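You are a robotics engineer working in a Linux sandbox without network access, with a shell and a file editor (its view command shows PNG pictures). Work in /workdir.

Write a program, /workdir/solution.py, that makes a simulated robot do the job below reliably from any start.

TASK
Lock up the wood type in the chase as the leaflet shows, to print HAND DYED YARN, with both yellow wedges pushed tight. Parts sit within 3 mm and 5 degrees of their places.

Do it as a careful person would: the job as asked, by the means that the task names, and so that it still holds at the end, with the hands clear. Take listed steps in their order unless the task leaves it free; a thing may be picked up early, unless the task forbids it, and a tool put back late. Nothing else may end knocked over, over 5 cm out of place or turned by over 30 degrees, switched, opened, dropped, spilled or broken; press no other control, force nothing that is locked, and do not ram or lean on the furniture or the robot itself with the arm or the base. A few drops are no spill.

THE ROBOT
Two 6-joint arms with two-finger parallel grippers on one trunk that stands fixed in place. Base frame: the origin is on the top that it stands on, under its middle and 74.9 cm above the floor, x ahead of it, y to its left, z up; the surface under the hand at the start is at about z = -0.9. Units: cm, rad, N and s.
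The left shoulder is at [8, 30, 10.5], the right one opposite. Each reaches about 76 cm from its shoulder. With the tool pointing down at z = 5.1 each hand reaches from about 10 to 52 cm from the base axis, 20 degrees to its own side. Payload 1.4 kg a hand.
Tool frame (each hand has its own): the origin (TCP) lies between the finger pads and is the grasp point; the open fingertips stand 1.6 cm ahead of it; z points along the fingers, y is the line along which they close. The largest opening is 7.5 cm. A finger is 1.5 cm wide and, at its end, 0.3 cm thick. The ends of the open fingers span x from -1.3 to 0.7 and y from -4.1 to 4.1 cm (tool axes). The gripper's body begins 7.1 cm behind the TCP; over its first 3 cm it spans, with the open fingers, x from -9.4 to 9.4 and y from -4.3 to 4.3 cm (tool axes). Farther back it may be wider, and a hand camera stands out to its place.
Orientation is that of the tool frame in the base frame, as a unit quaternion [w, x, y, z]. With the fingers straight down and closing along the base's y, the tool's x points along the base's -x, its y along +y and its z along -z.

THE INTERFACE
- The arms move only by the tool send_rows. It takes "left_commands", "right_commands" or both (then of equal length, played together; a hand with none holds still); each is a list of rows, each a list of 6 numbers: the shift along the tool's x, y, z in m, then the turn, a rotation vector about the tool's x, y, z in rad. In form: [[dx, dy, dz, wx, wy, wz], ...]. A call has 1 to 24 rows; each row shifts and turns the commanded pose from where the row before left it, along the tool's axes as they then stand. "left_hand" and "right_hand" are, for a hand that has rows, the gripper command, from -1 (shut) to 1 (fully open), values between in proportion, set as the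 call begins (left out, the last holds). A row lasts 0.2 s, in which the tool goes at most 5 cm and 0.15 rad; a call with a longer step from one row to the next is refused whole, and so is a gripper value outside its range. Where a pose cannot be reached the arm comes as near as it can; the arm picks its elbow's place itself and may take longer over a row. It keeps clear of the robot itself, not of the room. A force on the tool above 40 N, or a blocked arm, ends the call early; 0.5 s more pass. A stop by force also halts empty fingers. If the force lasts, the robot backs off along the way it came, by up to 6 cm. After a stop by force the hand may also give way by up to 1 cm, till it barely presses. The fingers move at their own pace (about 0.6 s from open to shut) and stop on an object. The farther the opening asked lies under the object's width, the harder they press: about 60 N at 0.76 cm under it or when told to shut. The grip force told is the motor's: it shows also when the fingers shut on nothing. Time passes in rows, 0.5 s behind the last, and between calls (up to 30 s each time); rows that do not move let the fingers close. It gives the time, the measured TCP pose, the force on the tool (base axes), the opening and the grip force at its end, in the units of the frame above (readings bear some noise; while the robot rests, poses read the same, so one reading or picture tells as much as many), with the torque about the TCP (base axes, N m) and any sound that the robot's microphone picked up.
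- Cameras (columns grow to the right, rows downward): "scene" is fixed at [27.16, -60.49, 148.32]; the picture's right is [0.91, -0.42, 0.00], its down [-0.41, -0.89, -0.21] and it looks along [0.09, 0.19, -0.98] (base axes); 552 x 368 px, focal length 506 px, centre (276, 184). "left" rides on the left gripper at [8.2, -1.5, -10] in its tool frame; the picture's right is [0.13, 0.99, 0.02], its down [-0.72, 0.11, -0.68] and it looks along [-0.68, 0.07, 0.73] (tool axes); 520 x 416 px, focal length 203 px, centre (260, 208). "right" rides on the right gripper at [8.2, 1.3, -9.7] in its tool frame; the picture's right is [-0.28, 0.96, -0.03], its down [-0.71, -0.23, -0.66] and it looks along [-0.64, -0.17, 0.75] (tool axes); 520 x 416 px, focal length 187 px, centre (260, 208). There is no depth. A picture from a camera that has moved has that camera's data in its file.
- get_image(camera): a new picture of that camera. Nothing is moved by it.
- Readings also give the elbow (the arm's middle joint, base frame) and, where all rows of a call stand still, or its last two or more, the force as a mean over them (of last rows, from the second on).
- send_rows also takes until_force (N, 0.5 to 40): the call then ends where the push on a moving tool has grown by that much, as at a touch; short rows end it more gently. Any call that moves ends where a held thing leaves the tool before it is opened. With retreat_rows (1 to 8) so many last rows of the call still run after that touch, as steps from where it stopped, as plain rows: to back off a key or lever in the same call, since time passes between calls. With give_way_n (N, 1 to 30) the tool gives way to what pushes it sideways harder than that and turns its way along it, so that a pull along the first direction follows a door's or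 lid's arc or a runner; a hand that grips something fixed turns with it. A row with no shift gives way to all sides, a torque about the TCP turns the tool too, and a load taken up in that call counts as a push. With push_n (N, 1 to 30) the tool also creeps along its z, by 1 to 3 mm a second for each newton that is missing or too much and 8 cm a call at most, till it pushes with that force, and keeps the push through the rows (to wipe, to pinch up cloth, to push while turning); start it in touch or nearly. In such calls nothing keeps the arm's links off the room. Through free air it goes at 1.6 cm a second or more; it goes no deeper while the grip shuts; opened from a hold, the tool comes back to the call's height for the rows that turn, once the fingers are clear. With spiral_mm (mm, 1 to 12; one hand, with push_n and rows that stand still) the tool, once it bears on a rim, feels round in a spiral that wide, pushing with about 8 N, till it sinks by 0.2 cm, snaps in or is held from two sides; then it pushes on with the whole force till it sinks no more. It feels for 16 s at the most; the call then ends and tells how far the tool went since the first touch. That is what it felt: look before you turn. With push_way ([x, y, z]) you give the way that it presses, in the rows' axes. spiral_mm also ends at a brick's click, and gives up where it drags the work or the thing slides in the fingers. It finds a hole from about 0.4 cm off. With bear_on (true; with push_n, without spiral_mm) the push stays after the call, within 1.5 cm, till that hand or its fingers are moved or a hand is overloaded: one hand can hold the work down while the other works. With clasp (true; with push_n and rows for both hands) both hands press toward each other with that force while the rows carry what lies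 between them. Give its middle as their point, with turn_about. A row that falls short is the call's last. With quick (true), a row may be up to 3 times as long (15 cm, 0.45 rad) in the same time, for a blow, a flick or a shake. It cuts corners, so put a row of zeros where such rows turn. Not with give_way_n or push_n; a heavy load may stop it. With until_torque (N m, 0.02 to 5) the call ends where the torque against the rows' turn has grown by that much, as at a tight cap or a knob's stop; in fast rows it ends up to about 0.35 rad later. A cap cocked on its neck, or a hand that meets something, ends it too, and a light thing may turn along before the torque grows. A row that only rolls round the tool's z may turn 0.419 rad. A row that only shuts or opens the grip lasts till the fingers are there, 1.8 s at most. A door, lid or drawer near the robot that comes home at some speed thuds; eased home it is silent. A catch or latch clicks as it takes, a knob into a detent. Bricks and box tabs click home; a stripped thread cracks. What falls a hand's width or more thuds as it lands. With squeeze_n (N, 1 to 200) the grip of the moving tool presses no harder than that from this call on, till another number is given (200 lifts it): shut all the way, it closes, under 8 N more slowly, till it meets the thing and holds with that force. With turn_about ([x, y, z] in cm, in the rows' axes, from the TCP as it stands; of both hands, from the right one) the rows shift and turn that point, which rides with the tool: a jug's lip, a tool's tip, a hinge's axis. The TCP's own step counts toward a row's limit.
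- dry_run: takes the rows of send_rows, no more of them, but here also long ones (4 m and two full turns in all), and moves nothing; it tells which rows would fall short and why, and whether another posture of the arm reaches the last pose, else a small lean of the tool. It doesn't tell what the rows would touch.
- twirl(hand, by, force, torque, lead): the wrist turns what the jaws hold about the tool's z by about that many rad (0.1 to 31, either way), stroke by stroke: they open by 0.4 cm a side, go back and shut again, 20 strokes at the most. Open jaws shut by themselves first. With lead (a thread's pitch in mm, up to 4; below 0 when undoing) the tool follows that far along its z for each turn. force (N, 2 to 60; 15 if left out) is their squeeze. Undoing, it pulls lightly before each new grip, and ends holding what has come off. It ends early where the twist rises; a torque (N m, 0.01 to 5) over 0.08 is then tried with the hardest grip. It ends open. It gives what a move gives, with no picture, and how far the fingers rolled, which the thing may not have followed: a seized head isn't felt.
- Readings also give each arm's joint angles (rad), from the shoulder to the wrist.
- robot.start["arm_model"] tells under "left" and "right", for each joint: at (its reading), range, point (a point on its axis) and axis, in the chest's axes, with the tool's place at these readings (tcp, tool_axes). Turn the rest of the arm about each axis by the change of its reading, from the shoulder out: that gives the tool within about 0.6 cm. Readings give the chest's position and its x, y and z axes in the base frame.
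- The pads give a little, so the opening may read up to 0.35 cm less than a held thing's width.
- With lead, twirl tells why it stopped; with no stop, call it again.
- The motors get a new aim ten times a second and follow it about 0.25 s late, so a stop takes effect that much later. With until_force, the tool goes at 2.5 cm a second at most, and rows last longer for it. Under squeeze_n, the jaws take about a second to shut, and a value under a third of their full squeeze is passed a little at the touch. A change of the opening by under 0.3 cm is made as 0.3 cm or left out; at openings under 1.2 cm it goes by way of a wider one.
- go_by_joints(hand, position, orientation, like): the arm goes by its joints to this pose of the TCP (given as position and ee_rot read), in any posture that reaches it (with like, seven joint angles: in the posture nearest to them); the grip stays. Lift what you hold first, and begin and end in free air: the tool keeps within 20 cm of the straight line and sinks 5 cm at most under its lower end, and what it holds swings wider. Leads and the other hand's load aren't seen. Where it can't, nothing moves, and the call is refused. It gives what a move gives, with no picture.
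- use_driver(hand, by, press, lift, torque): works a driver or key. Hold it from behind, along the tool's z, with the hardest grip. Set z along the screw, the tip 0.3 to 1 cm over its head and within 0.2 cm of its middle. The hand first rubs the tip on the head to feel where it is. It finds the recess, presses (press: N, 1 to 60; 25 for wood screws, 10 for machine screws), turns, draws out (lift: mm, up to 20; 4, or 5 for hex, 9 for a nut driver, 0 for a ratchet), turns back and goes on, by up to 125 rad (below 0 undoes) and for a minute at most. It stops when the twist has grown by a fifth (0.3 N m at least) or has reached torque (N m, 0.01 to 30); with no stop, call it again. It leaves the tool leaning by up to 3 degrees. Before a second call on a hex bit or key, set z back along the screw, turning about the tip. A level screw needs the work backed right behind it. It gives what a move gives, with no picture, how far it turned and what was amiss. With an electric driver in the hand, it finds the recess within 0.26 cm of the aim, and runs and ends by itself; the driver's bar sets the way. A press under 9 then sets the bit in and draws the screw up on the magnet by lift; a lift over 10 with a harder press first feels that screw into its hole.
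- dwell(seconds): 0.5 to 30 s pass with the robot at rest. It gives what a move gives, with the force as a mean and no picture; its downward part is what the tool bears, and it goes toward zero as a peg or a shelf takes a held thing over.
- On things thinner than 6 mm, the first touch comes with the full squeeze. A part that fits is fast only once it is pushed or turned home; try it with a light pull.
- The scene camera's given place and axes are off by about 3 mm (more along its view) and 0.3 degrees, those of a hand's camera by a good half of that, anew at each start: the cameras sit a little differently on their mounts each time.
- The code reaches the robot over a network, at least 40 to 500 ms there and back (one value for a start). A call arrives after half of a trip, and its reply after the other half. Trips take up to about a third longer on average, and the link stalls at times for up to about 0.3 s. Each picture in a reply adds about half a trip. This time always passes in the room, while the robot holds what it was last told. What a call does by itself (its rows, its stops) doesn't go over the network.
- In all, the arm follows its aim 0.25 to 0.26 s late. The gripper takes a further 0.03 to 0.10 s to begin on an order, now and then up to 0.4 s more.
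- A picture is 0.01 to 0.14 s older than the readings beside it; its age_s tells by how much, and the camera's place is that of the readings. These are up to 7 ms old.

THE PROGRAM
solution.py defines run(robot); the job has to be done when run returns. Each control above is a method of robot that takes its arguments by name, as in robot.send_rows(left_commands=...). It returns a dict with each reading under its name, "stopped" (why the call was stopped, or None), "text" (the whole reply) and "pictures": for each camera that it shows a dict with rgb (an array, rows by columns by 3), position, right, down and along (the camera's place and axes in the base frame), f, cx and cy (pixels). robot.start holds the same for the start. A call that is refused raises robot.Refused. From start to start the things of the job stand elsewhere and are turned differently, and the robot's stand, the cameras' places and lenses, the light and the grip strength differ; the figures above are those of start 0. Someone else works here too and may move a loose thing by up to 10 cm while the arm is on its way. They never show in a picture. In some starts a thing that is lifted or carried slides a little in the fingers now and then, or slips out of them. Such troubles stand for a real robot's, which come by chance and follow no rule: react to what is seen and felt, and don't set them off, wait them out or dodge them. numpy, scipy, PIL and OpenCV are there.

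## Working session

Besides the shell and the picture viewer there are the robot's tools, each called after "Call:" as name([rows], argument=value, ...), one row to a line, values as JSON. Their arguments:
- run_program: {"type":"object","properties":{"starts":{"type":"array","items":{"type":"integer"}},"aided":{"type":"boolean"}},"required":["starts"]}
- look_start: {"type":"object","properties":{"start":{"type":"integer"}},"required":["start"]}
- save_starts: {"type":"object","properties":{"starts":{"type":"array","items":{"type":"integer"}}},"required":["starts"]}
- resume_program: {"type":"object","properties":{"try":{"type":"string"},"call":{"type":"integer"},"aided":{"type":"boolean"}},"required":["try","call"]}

Start 0 reads:
clock: 0.0
left_position: [39.19, 29.41, 12.35]
left_ee_rot: [-0.017, -0.002, 1.0, -0.005]
left_wrist_force: [-1.0, -0.2, -0.1]
left_wrist_torque: [0.01, -0.01, -0.02]
left_finger_gap: 7.49
left_gripper_force: 0.0
left_joint angles: [0.01, 0.438, 0.0, 1.3, 1.435, 1.56, 0.012]
left_elbow: [19.2, 29.9, 34.4]
right_position: [39.46, -29.42, 12.53]
right_ee_rot: [-0.016, 0.001, 1.0, 0.006]
right_wrist_force: [0.1, 0.0, 0.7]
right_wrist_torque: [0.03, 0.02, -0.02]
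right_finger_gap: 7.49
right_gripper_force: 0.2
right_joint angles: [0.01, 0.452, 0.0, 1.274, 1.449, 1.559, 0.012]
right_elbow: [19.49, -29.91, 34.29]
chest position: [0.01, -0.01, 10.48]
chest axes: [[1.0, 0.0, 0.0], [0.0, 1.0, 0.0], [0.0, 0.0, 1.0]]
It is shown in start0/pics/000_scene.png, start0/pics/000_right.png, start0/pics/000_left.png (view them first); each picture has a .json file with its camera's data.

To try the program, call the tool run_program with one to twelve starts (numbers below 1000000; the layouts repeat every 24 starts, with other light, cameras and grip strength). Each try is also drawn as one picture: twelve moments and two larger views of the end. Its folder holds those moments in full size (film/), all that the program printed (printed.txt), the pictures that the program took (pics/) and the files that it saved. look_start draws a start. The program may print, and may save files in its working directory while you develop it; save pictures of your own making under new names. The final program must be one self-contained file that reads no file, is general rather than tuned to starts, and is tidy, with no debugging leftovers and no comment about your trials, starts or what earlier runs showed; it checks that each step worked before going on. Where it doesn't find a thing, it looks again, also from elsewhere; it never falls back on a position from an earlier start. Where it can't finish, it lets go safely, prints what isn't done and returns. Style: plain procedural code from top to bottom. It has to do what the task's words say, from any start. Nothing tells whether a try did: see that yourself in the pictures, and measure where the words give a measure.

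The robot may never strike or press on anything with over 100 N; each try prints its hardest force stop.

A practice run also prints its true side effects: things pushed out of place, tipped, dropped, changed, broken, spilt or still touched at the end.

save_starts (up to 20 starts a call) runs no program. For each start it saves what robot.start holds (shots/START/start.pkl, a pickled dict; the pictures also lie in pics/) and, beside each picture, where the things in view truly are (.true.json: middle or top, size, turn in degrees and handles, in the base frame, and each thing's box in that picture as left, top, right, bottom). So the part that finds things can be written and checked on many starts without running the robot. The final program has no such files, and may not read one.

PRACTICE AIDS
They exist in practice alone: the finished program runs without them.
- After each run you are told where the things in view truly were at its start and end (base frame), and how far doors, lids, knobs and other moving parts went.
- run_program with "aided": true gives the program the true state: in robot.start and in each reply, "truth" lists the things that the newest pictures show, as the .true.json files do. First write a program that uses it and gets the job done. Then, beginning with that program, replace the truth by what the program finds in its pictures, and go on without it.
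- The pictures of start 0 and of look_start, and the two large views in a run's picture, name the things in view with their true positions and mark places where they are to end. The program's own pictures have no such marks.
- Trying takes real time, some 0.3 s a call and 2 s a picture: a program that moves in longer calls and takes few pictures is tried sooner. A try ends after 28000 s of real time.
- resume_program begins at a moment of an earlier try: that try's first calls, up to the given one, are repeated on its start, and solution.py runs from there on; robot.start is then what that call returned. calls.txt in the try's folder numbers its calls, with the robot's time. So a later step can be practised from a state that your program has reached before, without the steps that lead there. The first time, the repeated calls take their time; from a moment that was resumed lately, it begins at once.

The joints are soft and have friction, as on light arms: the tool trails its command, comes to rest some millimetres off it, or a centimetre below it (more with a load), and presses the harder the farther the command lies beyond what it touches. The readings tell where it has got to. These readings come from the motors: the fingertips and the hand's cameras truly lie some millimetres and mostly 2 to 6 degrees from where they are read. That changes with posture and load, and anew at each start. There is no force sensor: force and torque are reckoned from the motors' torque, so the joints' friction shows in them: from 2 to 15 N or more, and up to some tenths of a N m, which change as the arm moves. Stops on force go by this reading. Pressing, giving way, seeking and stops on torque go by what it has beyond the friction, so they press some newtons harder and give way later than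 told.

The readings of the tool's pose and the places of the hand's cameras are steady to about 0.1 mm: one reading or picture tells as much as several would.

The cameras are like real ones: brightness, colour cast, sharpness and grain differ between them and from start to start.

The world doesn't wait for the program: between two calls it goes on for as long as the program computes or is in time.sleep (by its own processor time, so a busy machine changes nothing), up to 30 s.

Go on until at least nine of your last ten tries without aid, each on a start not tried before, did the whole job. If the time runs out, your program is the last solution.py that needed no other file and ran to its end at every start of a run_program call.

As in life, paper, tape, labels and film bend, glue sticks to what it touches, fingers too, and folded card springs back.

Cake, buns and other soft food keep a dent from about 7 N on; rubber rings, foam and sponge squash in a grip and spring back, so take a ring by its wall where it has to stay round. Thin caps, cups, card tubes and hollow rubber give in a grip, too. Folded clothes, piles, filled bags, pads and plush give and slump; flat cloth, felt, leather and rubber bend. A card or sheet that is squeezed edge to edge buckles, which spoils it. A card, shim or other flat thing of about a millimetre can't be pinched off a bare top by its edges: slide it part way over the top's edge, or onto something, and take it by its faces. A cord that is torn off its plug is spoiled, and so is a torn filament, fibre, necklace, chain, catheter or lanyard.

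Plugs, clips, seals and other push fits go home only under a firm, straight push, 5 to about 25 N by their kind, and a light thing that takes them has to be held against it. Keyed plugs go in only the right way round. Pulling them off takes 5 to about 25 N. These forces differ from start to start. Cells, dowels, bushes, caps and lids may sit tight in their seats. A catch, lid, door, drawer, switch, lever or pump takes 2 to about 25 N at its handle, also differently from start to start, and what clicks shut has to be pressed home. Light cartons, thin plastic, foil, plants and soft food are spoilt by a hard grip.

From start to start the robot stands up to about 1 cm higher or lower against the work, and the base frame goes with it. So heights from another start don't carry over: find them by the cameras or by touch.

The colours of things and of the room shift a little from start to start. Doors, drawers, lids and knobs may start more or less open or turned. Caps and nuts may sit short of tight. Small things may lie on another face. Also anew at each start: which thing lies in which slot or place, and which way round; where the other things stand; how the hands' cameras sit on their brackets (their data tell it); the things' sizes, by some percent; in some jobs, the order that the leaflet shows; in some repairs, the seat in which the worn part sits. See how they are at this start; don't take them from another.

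View /workdir/start0/pics/000_scene.png

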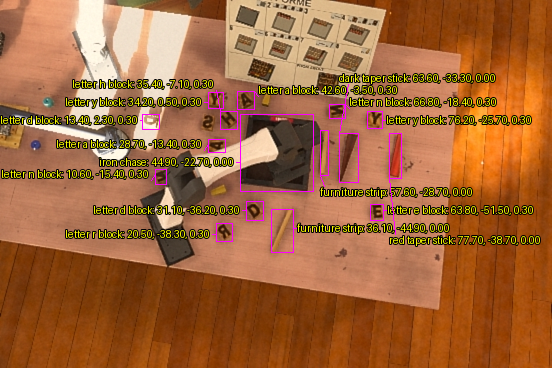

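View /workdir/start0/pics/000_right.png

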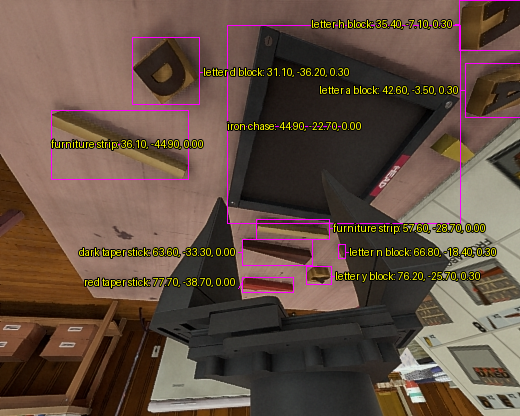

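View /workdir/start0/pics/000_left.png

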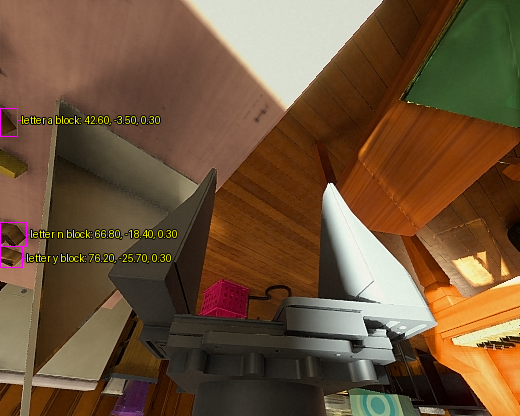

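```bash
cd /workdir; ls -laR . | head -50; for f in start0/pics/*.json; do echo $f; cat $f; echo; done; nproc; free -g; python3 -V; python3 -c "import cv2, scipy, numpy; print(cv2.__version__, scipy.__version__, numpy.__version__)"; pip list 2>/dev/null
```

```text
.:
total 16
drwxr-xr-x  4 agent agent 4096 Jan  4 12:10 .
drwxr-xr-x 22 root  root  4096 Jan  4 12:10 ..
drwxr-xr-x  2 agent agent 4096 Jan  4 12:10 pics
drwxr-xr-x  3 agent agent 4096 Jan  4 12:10 start0

./pics:
total 8
drwxr-xr-x 2 agent agent 4096 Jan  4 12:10 .
drwxr-xr-x 4 agent agent 4096 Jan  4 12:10 ..

./start0:
total 12
drwxr-xr-x 3 agent agent 4096 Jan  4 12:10 .
drwxr-xr-x 4 agent agent 4096 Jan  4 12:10 ..
drwxr-xr-x 2 agent agent 4096 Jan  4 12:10 pics

./start0/pics:
total 968
drwxr-xr-x 2 agent agent   4096 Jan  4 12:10 .
drwxr-xr-x 3 agent agent   4096 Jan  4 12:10 ..
-rw-r--r-- 1 agent agent    196 Jan  1  1970 000_left.json
-rw-r--r-- 1 agent agent 318818 Jan  1  1970 000_left.png
-rw-r--r-- 1 agent agent    196 Jan  1  1970 000_right.json
-rw-r--r-- 1 agent agent 323189 Jan  1  1970 000_right.png
-rw-r--r-- 1 agent agent    197 Jan  1  1970 000_scene.json
-rw-r--r-- 1 agent agent 326418 Jan  1  1970 000_scene.png
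start0/pics/000_left.json
{"position": [31.33, 27.93, 22.59], "right": [-0.1367, 0.9903, -0.0278], "down": [0.7431, 0.1211, 0.6582], "along": [0.6551, 0.0693, -0.7524], "f": 203.3, "cx": 260.0, "cy": 208.0, "age_s": 0.039}
start0/pics/000_right.json
{"position": [31.67, -28.25, 22.44], "right": [0.2869, 0.9574, 0.0325], "down": [0.7329, -0.2412, 0.6362], "along": [0.617, -0.1587, -0.7709], "f": 186.7, "cx": 260.0, "cy": 208.0, "age_s": 0.021}
start0/pics/000_scene.json
{"position": [27.16, -60.49, 148.32], "right": [0.9086, -0.4176, 0.0], "down": [-0.4083, -0.8884, -0.2099], "along": [0.0877, 0.1907, -0.9777], "f": 505.5, "cx": 276.0, "cy": 184.0, "age_s": 0.031}
2
               total        used        free      shared  buff/cache   available
Mem:               3           0           3           0           0           3
Swap:              0           0           0
Python 3.13.15
4.12.0 1.16.1 2.3.5
```

Call:
save_starts(starts=[0,1,2,3,4,5,6,7,8,9,10,11,12,13,14,15,16,17,18,19])

```text
shots/0: start.pkl, pics/000_scene.true.json, pics/000_right.true.json, pics/000_left.true.json
shots/1: start.pkl, pics/000_scene.true.json, pics/000_right.true.json, pics/000_left.true.json
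shots/2: start.pkl, pics/000_scene.true.json, pics/000_right.true.json, pics/000_left.true.json
shots/3: start.pkl, pics/000_scene.true.json, pics/000_right.true.json, pics/000_left.true.json
shots/4: start.pkl, pics/000_scene.true.json, pics/000_right.true.json, pics/000_left.true.json
shots/5: start.pkl, pics/000_scene.true.json, pics/000_right.true.json, pics/000_left.true.json
shots/6: start.pkl, pics/000_scene.true.json, pics/000_right.true.json, pics/000_left.true.json
shots/7: start.pkl, pics/000_scene.true.json, pics/000_right.true.json, pics/000_left.true.json
shots/8: start.pkl, pics/000_scene.true.json, pics/000_right.true.json, pics/000_left.true.json
shots/9: start.pkl, pics/000_scene.true.json, pics/000_right.true.json, pics/000_left.true.json
shots/10: start.pkl, pics/000_scene.true.json, pics/000_right.true.json, pics/000_left.true.json
shots/11: start.pkl, pics/000_scene.true.json, pics/000_right.true.json, pics/000_left.true.json
shots/12: start.pkl, pics/000_scene.true.json, pics/000_right.true.json, pics/000_left.true.json
shots/13: start.pkl, pics/000_scene.true.json, pics/000_right.true.json, pics/000_left.true.json
shots/14: start.pkl, pics/000_scene.true.json, pics/000_right.true.json, pics/000_left.true.json
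shots/15: start.pkl, pics/000_scene.true.json, pics/000_right.true.json, pics/000_left.true.json
shots/16: start.pkl, pics/000_scene.true.json, pics/000_right.true.json, pics/000_left.true.json
shots/17: start.pkl, pics/000_scene.true.json, pics/000_right.true.json, pics/000_left.true.json
shots/18: start.pkl, pics/000_scene.true.json, pics/000_right.true.json, pics/000_left.true.json
shots/19: start.pkl, pics/000_scene.true.json, pics/000_right.true.json, pics/000_left.true.json
```

Call:
look_start(start=1)

```text
clock: 0.0
left_position: [39.61, 29.47, 12.4]
left_ee_rot: [-0.009, -0.002, 1.0, -0.005]
left_wrist_force: [-0.3, 0.3, -0.4]
left_wrist_torque: [-0.03, 0.03, -0.03]
left_finger_gap: 7.5
left_gripper_force: 0.0
left_joint angles: [0.009, 0.442, 0.0, 1.292, 1.426, 1.56, 0.012]
left_elbow: [19.3, 29.89, 34.39]
right_position: [16.0, -53.55, 11.93]
right_ee_rot: [-0.003, 0.003, 1.0, -0.001]
right_wrist_force: [0.4, -0.5, -0.4]
right_wrist_torque: [0.01, 0.01, 0.02]
right_finger_gap: 7.5
right_gripper_force: 0.1
right_joint angles: [-1.019, 0.017, 0.0, 1.831, 1.293, 1.576, -1.014]
right_elbow: [7.29, -32.11, 36.92]
chest position: [0.01, 0.02, 10.48]
chest axes: [[1.0, 0.0, 0.0], [0.0, 1.0, 0.0], [0.0, 0.0, 1.0]]
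pictures: runs/002_start1/pics/000_scene.png, runs/002_start1/pics/000_right.png, runs/002_start1/pics/000_left.png
```

```bash
cd /workdir; ls shots/0 shots/0/pics runs/*; cat shots/0/pics/000_scene.true.json; python3 -c "
import pickle
d=pickle.load(open('shots/0/start.pkl','rb'))
for k,v in d.items():
    if k=='pictures':
        for c,p in v.items():
            print(c,{a:(b if a!='rgb' else b.shape) for a,b in p.items()})
    else: print(repr(k),v)
"
```

```text
runs/002_start1:
pics

shots/0:
pics
start.pkl

shots/0/pics:
000_left.json
000_left.png
000_left.true.json
000_right.json
000_right.png
000_right.true.json
000_scene.json
000_scene.png
000_scene.true.json
{"time_s": 0.0, "things": [{"name": "iron chase", "centre": [44.9, -22.7, 0.0], "size": [20.4, 21.9, 1.7], "yaw": -31.0, "tilt": 0, "foot_top_z": [-0.9, 0.9], "box": [240, 114, 313, 191]}, {"name": "letter n block", "centre": [66.8, -18.4, 0.3], "size": [3.2, 4.2, 2.3], "yaw": -104.0, "tilt": 0, "foot_top_z": [-0.9, 1.4], "box": [329, 104, 345, 118]}, {"name": "letter a block", "centre": [42.6, -3.5, 0.3], "size": [3.6, 4.2, 2.3], "yaw": 3.0, "tilt": 0, "foot_top_z": [-0.9, 1.4], "box": [237, 91, 254, 109]}, {"name": "letter h block", "centre": [35.4, -7.1, 0.3], "size": [3.3, 4.2, 2.3], "yaw": 16.0, "tilt": 0, "foot_top_z": [-0.9, 1.4], "box": [220, 111, 237, 129]}, {"name": "furniture strip", "centre": [57.6, -28.7, 0.0], "size": [13.4, 1.3, 1.8], "yaw": 60.0, "tilt": 0, "foot_top_z": [-0.9, 0.9], "box": [320, 130, 328, 175]}, {"name": "letter d block", "centre": [31.1, -36.2, 0.3], "size": [3.4, 4.2, 2.3], "yaw": -168.0, "tilt": 0, "foot_top_z": [-0.9, 1.4], "box": [246, 201, 263, 220]}, {"name": "letter e block", "centre": [63.8, -51.5, 0.3], "size": [3.0, 4.2, 2.3], "yaw": 160.0, "tilt": 0, "foot_top_z":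 [-0.9, 1.4], "box": [370, 204, 383, 220]}, {"name": "letter y block", "centre": [34.2, 0.5, 0.3], "size": [3.8, 4.2, 2.3], "yaw": -32.0, "tilt": 0, "foot_top_z": [-0.9, 1.4], "box": [208, 92, 223, 108]}, {"name": "letter d block", "centre": [13.4, 2.3, 0.3], "size": [3.4, 4.2, 2.3], "yaw": 54.0, "tilt": 0, "foot_top_z": [-0.9, 1.4], "box": [142, 114, 159, 129]}, {"name": "furniture strip", "centre": [36.1, -44.9, 0.0], "size": [13.4, 1.3, 1.8], "yaw": 42.0, "tilt": 0, "foot_top_z": [-0.9, 0.9], "box": [271, 209, 293, 252]}, {"name": "letter n block", "centre": [10.6, -15.4, 0.3], "size": [3.2, 4.2, 2.3], "yaw": 86.0, "tilt": 0, "foot_top_z": [-0.9, 1.4], "box": [155, 169, 166, 184]}, {"name": "letter r block", "centre": [20.5, -38.3, 0.3], "size": [2.9, 4.2, 2.3], "yaw": 10.0, "tilt": 0, "foot_top_z": [-0.9, 1.4], "box": [216, 223, 232, 241]}, {"name": "letter a block", "centre": [28.7, -13.4, 0.3], "size": [3.6, 4.2, 2.3], "yaw": 54.0, "tilt": 0, "foot_top_z": [-0.9, 1.4], "box": [208, 139, 225, 152]}, {"name": "letter y block", "centre": [76.2, -25.7, 0.3], "size": [3.8, 4.2, 2.3], "yaw": -38.0, "tilt": 0, "foot_top_z": [-0.9, 1.4], "box": [367, 111, 382, 128]}, {"name": "dark taper stick", "centre": [63.6, -33.3, 0.0], "size": [14.9, 3.1, 1.8], "yaw": 54.0, "tilt": 0, "foot_top_z": [-0.9, 0.9], "box": [339, 133, 358, 182]}, {"name": "red taper stick", "centre": [77.7, -38.7, 0.0], "size": [13.3, 2.9, 1.8], "yaw": 51.0, "tilt": 0, "foot_top_z": [-0.9, 0.9], "box": [389, 133, 401, 178]}]}'stopped' None
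'text' clock: 0.0
left_position: [39.19, 29.41, 12.35]
left_ee_rot: [-0.017, -0.002, 1.0, -0.005]
left_wrist_force: [-1.0, -0.2, -0.1]
left_wrist_torque: [0.01, -0.01, -0.02]
left_finger_gap: 7.49
left_gripper_force: 0.0
left_joint angles: [0.01, 0.438, 0.0, 1.3, 1.435, 1.56, 0.012]
left_elbow: [19.2, 29.9, 34.4]
right_position: [39.46, -29.42, 12.53]
right_ee_rot: [-0.016, 0.001, 1.0, 0.006]
right_wrist_force: [0.1, 0.0, 0.7]
right_wrist_torque: [0.03, 0.02, -0.02]
right_finger_gap: 7.49
right_gripper_force: 0.2
right_joint angles: [0.01, 0.452, 0.0, 1.274, 1.449, 1.559, 0.012]
right_elbow: [19.49, -29.91, 34.29]
chest position: [0.01, -0.01, 10.48]
chest axes: [[1.0, 0.0, 0.0], [0.0, 1.0, 0.0], [0.0, 0.0, 1.0]]
'clock' 0.0
'left_position' [39.19, 29.41, 12.35]
'left_ee_rot' [-0.017, -0.002, 1.0, -0.005]
'left_wrist_force' [-1.0, -0.2, -0.1]
'left_wrist_torque' [0.01, -0.01, -0.02]
'left_finger_gap' 7.49
'left_gripper_force' 0.0
'left_joint angles' [0.01, 0.438, 0.0, 1.3, 1.435, 1.56, 0.012]
'left_elbow' [19.2, 29.9, 34.4]
'right_position' [39.46, -29.42, 12.53]
'right_ee_rot' [-0.016, 0.001, 1.0, 0.006]
'right_wrist_force' [0.1, 0.0, 0.7]
'right_wrist_torque' [0.03, 0.02, -0.02]
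'right_finger_gap' 7.49
'right_gripper_force' 0.2
'right_joint angles' [0.01, 0.452, 0.0, 1.274, 1.449, 1.559, 0.012]
'right_elbow' [19.49, -29.91, 34.29]
'chest position' [0.01, -0.01, 10.48]
'chest axes' [[1.0, 0.0, 0.0], [0.0, 1.0, 0.0], [0.0, 0.0, 1.0]]
scene {'position': array([ 27.16, -60.49, 148.32]), 'right': array([ 0.9086, -0.4176,  0.    ]), 'down': array([-0.4083, -0.8884, -0.2099]), 'along': array([ 0.0877,  0.1907, -0.9777]), 'f': 505.5, 'cx': 276.0, 'cy': 184.0, 'age_s': 0.031, 'rgb': (368, 552, 3)}
right {'position': array([ 31.67, -28.25,  22.44]), 'right': array([0.2869, 0.9574, 0.0325]), 'down': array([ 0.7329, -0.2412,  0.6362]), 'along': array([ 0.617 , -0.1587, -0.7709]), 'f': 186.7, 'cx': 260.0, 'cy': 208.0, 'age_s': 0.021, 'rgb': (416, 520, 3)}
left {'position': array([31.33, 27.93, 22.59]), 'right': array([-0.1367,  0.9903, -0.0278]), 'down': array([0.7431, 0.1211, 0.6582]), 'along': array([ 0.6551,  0.0693, -0.7524]), 'f': 203.3, 'cx': 260.0, 'cy': 208.0, 'age_s': 0.039, 'rgb': (416, 520, 3)}
'arm_model' {'left': {'at': [0.01012, 0.43878, 0.0, 1.30044, 1.43536, 1.55963, 0.01274], 'range': [[-2.58309, 3.01942], [-1.53589, 2.05949], [0.0, 0.0], [0.03491, 3.05433], [-1.53589, 1.53589], [0.03491, 3.10669], [-2.05949, 2.05949]], 'point': [[6.0, 30.0, -4.09], [8.0, 29.98, 0.0], [8.0, 29.98, 0.0], [19.21, 29.86, 23.9], [44.37, 29.61, 25.71], [48.08, 29.58, 18.19], [44.01, 29.58, 14.79]], 'axis': [[0.0, 0.0, -1.0], [0.0101, 1.0, 0.0], [0.0, 0.0, 0.0], [0.0101, 1.0, 0.0], [0.0101, 1.0, 0.0], [0.9994, -0.01, -0.033], [0.0331, 0.0108, 0.9994]], 'slides': [False, False, False, False, False, False, False], 'tcp': [39.18, 29.43, 1.84], 'tool_axes': [[-0.9995, -0.0027, 0.0331], [-0.003, 0.9999, -0.0107], [-0.0331, -0.0108, -0.9994]]}, 'right': {'at': [0.00977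, 0.45152, 0.0, 1.27444, 1.4488, 1.5584, 0.01204], 'range': [[-2.58309, 3.01942], [-1.53589, 2.05949], [0.0, 0.0], [0.03491, 3.05433], [-1.53589, 1.53589], [0.03491, 3.10669], [-2.05949, 2.05949]], 'point': [[6.0, -30.0, -4.09], [8.0, -29.98, 0.0], [8.0, -29.98, 0.0], [19.52, -29.86, 23.76], [44.65, -29.62, 25.9], [48.35, -29.58, 18.37], [44.29, -29.58, 14.97]], 'axis': [[0.0, 0.0, 1.0], [-0.0098, 1.0, 0.0], [0.0, 0.0, 0.0], [-0.0098, 1.0, 0.0], [-0.0098, 1.0, 0.0], [-0.9994, -0.0098, 0.0332], [-0.0333, 0.012, -0.9994]], 'slides': [False, False, False, False, False, False, False], 'tcp': [39.45, -29.41, 2.03], 'tool_axes': [[-0.9994, 0.0022, 0.0334], [0.0026, 0.9999, 0.012], [-0.0333, 0.012, -0.9994]]}}
```

View /workdir/runs/002_start1/pics/000_scene.png

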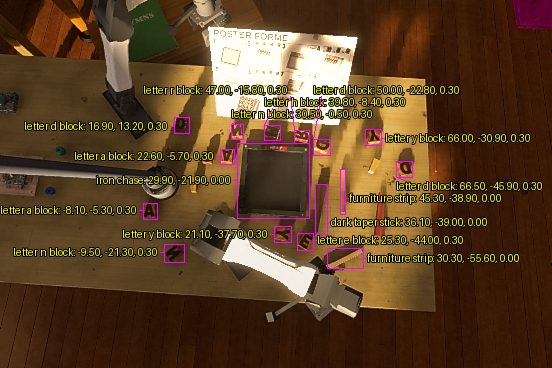

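```bash
cd /workdir; mkdir -p v; cat > up.py <<'E'
import sys,cv2
p=sys.argv[1]; s=float(sys.argv[2]); out=sys.argv[3]
im=cv2.imread(p)
if len(sys.argv)>4:
    x0,y0,x1,y1=map(int,sys.argv[4:8]); im=im[y0:y1,x0:x1]
cv2.imwrite(out,cv2.resize(im,None,fx=s,fy=s,interpolation=cv2.INTER_CUBIC))
E
python3 up.py shots/0/pics/000_scene.png 3 v/a.png; python3 up.py shots/0/pics/000_scene.png 7 v/b.png 210 0 400 110
python3 - <<'E'
import cv2,numpy as np
for k in range(0,20,6):
    ims=[cv2.imread(f'shots/{i}/pics/000_scene.png') if i<20 else np.zeros((368,552,3),np.uint8) for i in range(k,k+6)]
    cv2.imwrite(f'v/m{k}.png',np.vstack([np.hstack(ims[:3]),np.hstack(ims[3:])]))
E
```

```text
(no output)
```

View /workdir/v/a.png

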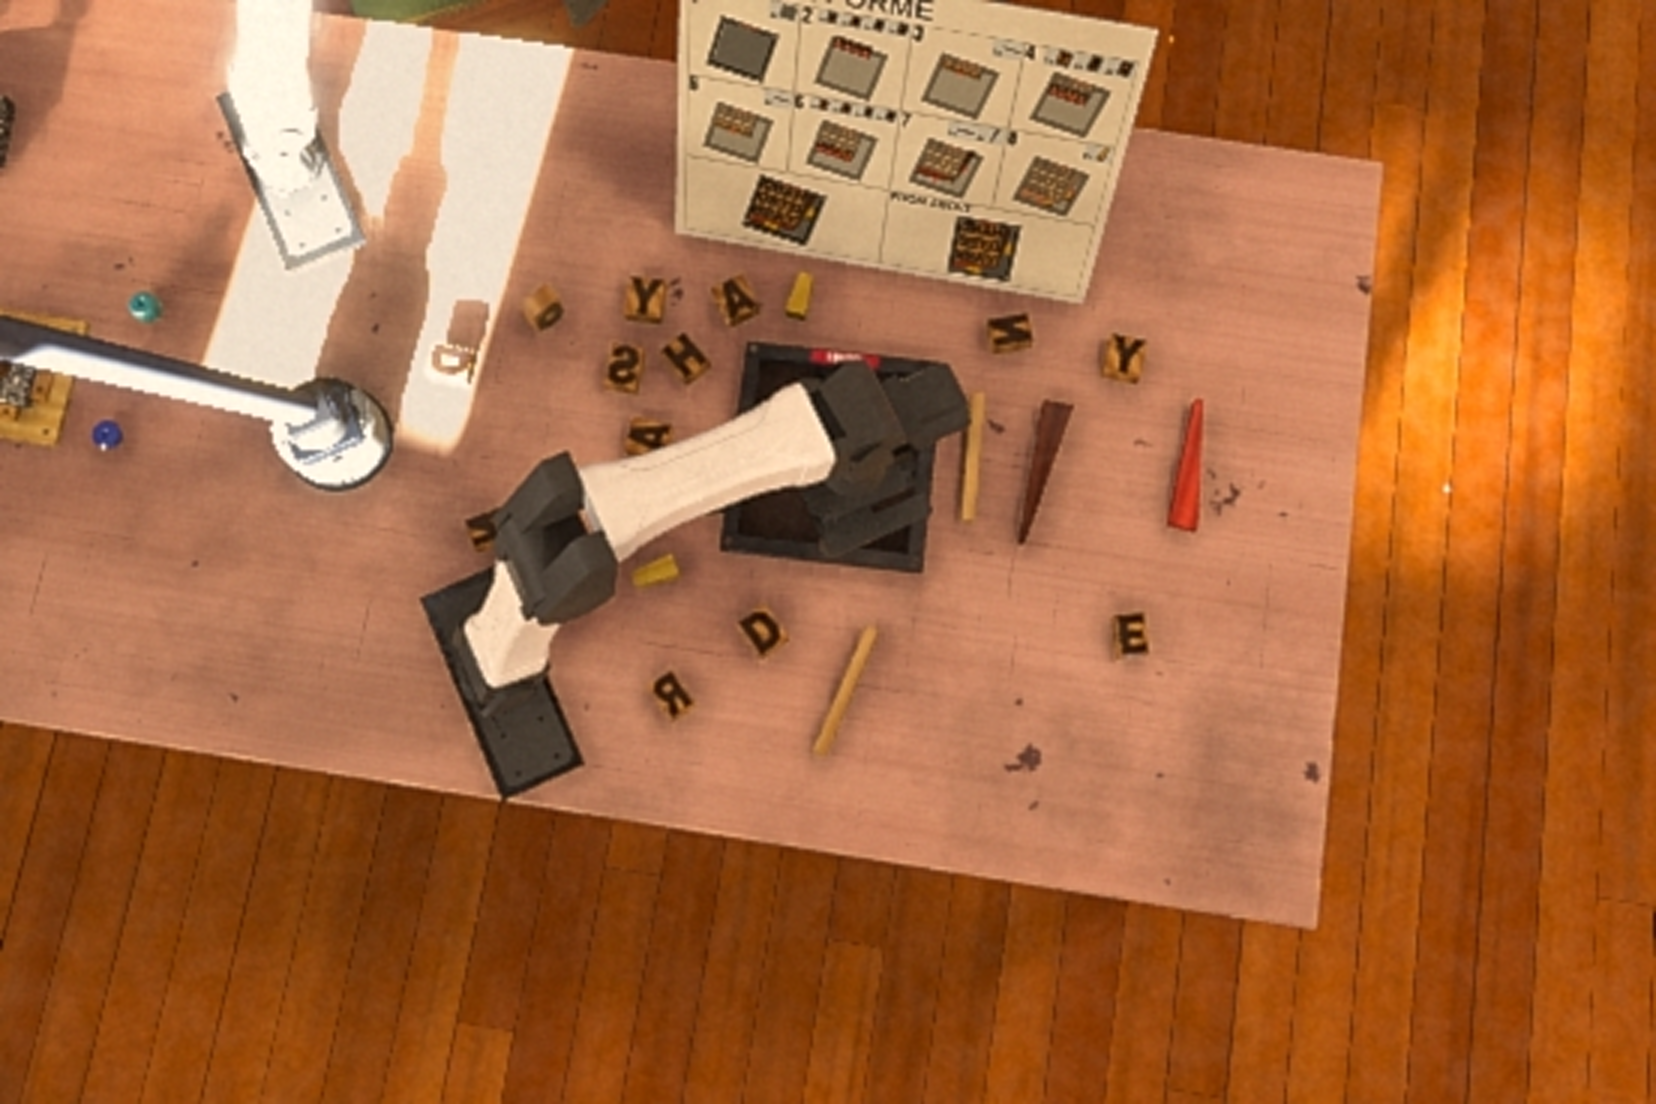

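View /workdir/v/b.png

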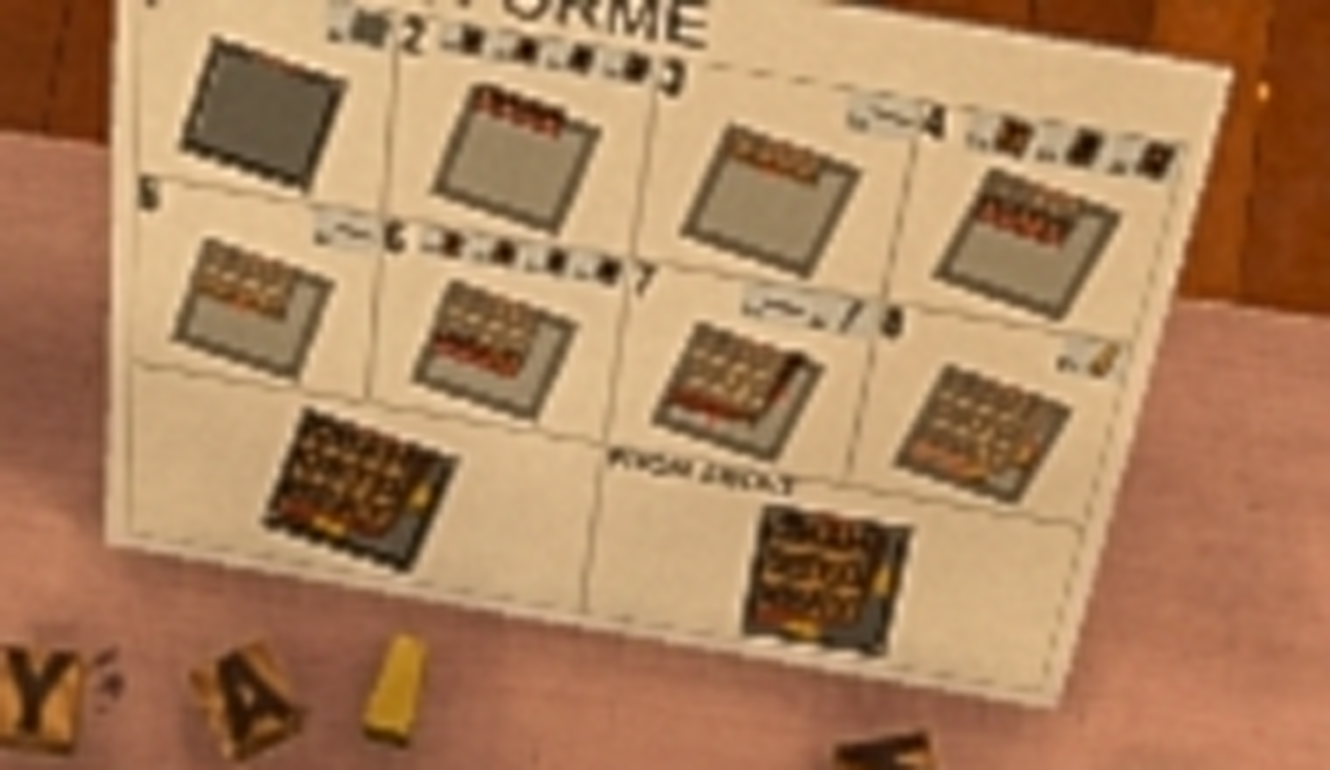

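View /workdir/v/m0.png

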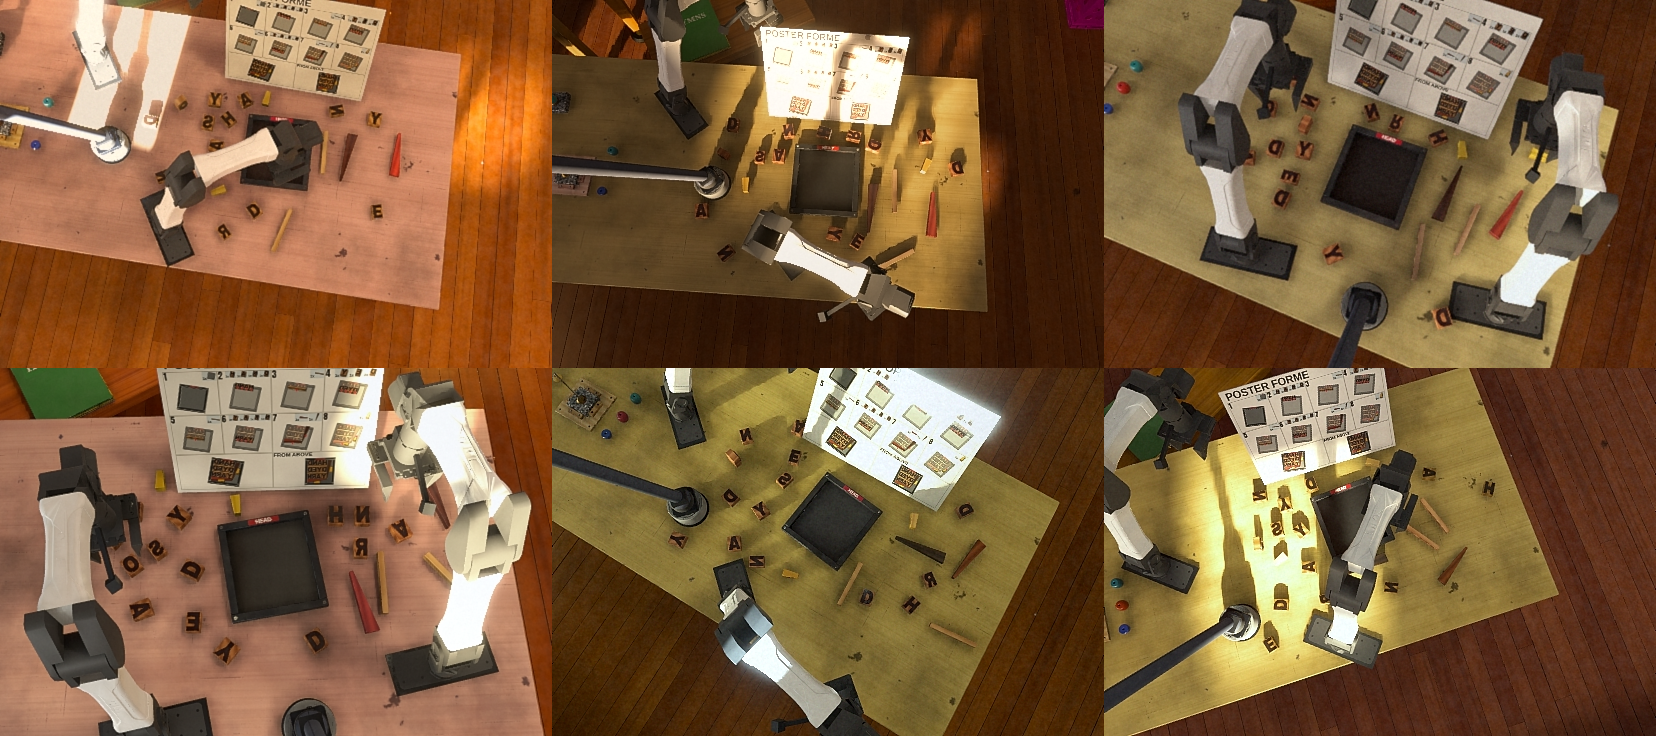

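View /workdir/v/m6.png

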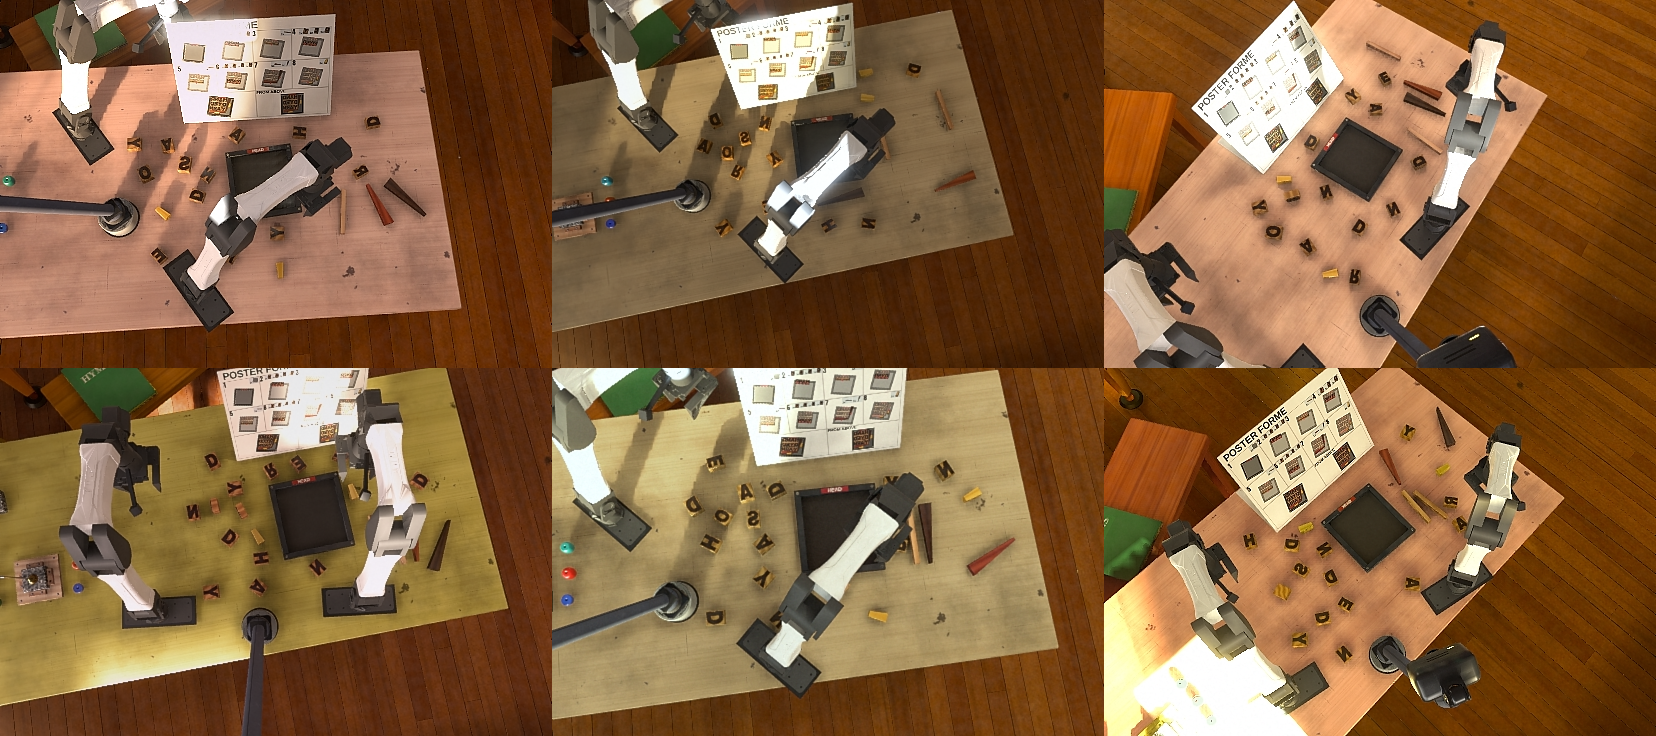

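View /workdir/v/m12.png

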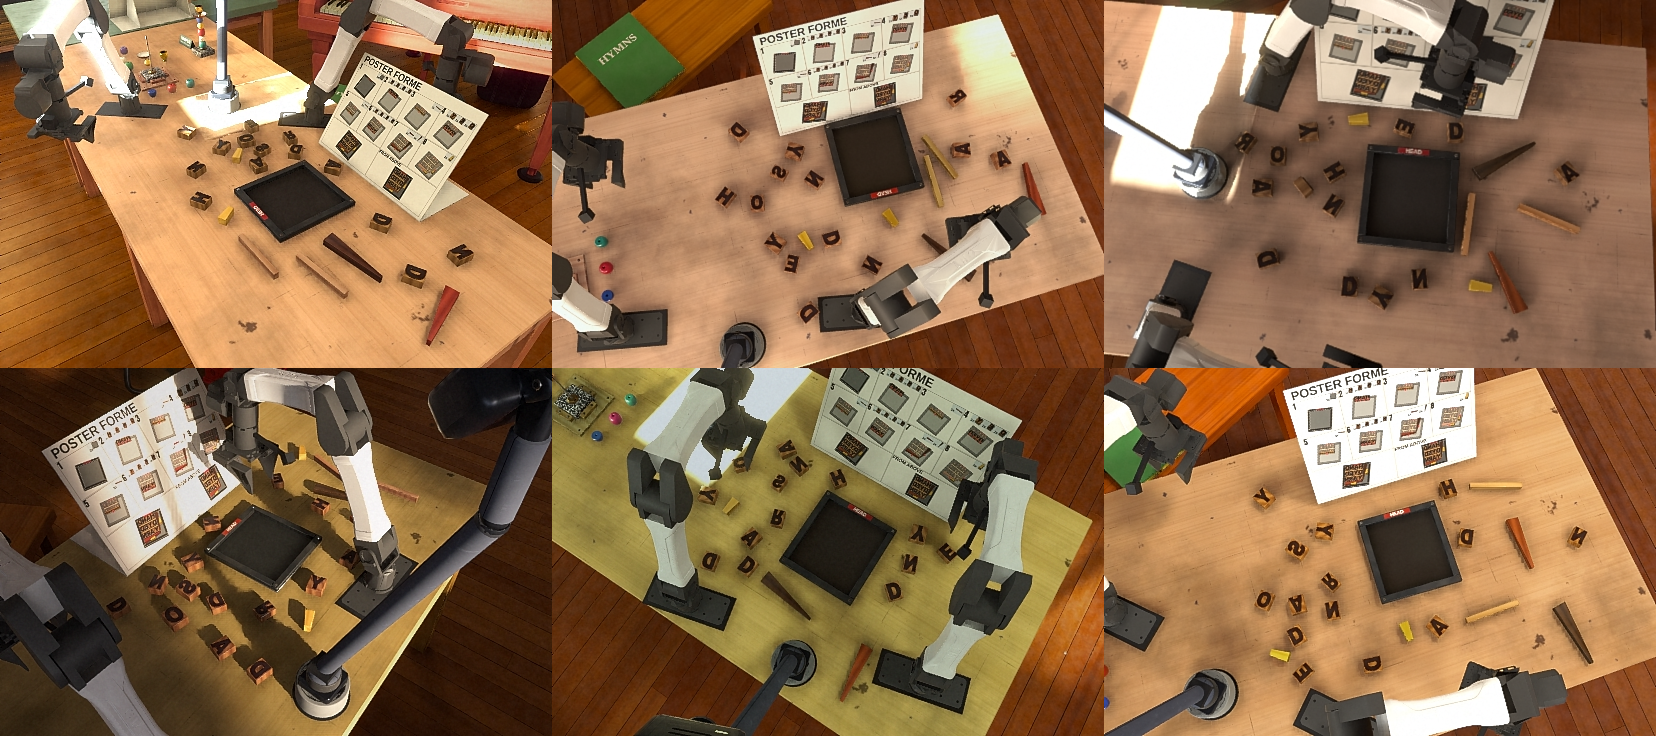

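Call:
save_starts(starts=[20,21,22,23,24,25,26,27,28,29,30,31,32,33,34,35,36,37,38,39])

```text
shots/20: start.pkl, pics/000_scene.true.json, pics/000_right.true.json, pics/000_left.true.json
shots/21: start.pkl, pics/000_scene.true.json, pics/000_right.true.json, pics/000_left.true.json
shots/22: start.pkl, pics/000_scene.true.json, pics/000_right.true.json, pics/000_left.true.json
shots/23: start.pkl, pics/000_scene.true.json, pics/000_right.true.json, pics/000_left.true.json
shots/24: start.pkl, pics/000_scene.true.json, pics/000_right.true.json, pics/000_left.true.json
shots/25: start.pkl, pics/000_scene.true.json, pics/000_right.true.json, pics/000_left.true.json
shots/26: start.pkl, pics/000_scene.true.json, pics/000_right.true.json, pics/000_left.true.json
shots/27: start.pkl, pics/000_scene.true.json, pics/000_right.true.json, pics/000_left.true.json
shots/28: start.pkl, pics/000_scene.true.json, pics/000_right.true.json, pics/000_left.true.json
shots/29: start.pkl, pics/000_scene.true.json, pics/000_right.true.json, pics/000_left.true.json
shots/30: start.pkl, pics/000_scene.true.json, pics/000_right.true.json, pics/000_left.true.json
shots/31: start.pkl, pics/000_scene.true.json, pics/000_right.true.json, pics/000_left.true.json
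shots/32: start.pkl, pics/000_scene.true.json, pics/000_right.true.json, pics/000_left.true.json
shots/33: start.pkl, pics/000_scene.true.json, pics/000_right.true.json, pics/000_left.true.json
shots/34: start.pkl, pics/000_scene.true.json, pics/000_right.true.json, pics/000_left.true.json
shots/35: start.pkl, pics/000_scene.true.json, pics/000_right.true.json, pics/000_left.true.json
shots/36: start.pkl, pics/000_scene.true.json, pics/000_right.true.json, pics/000_left.true.json
shots/37: start.pkl, pics/000_scene.true.json, pics/000_right.true.json, pics/000_left.true.json
shots/38: start.pkl, pics/000_scene.true.json, pics/000_right.true.json, pics/000_left.true.json
shots/39: start.pkl, pics/000_scene.true.json, pics/000_right.true.json, pics/000_left.true.json
```

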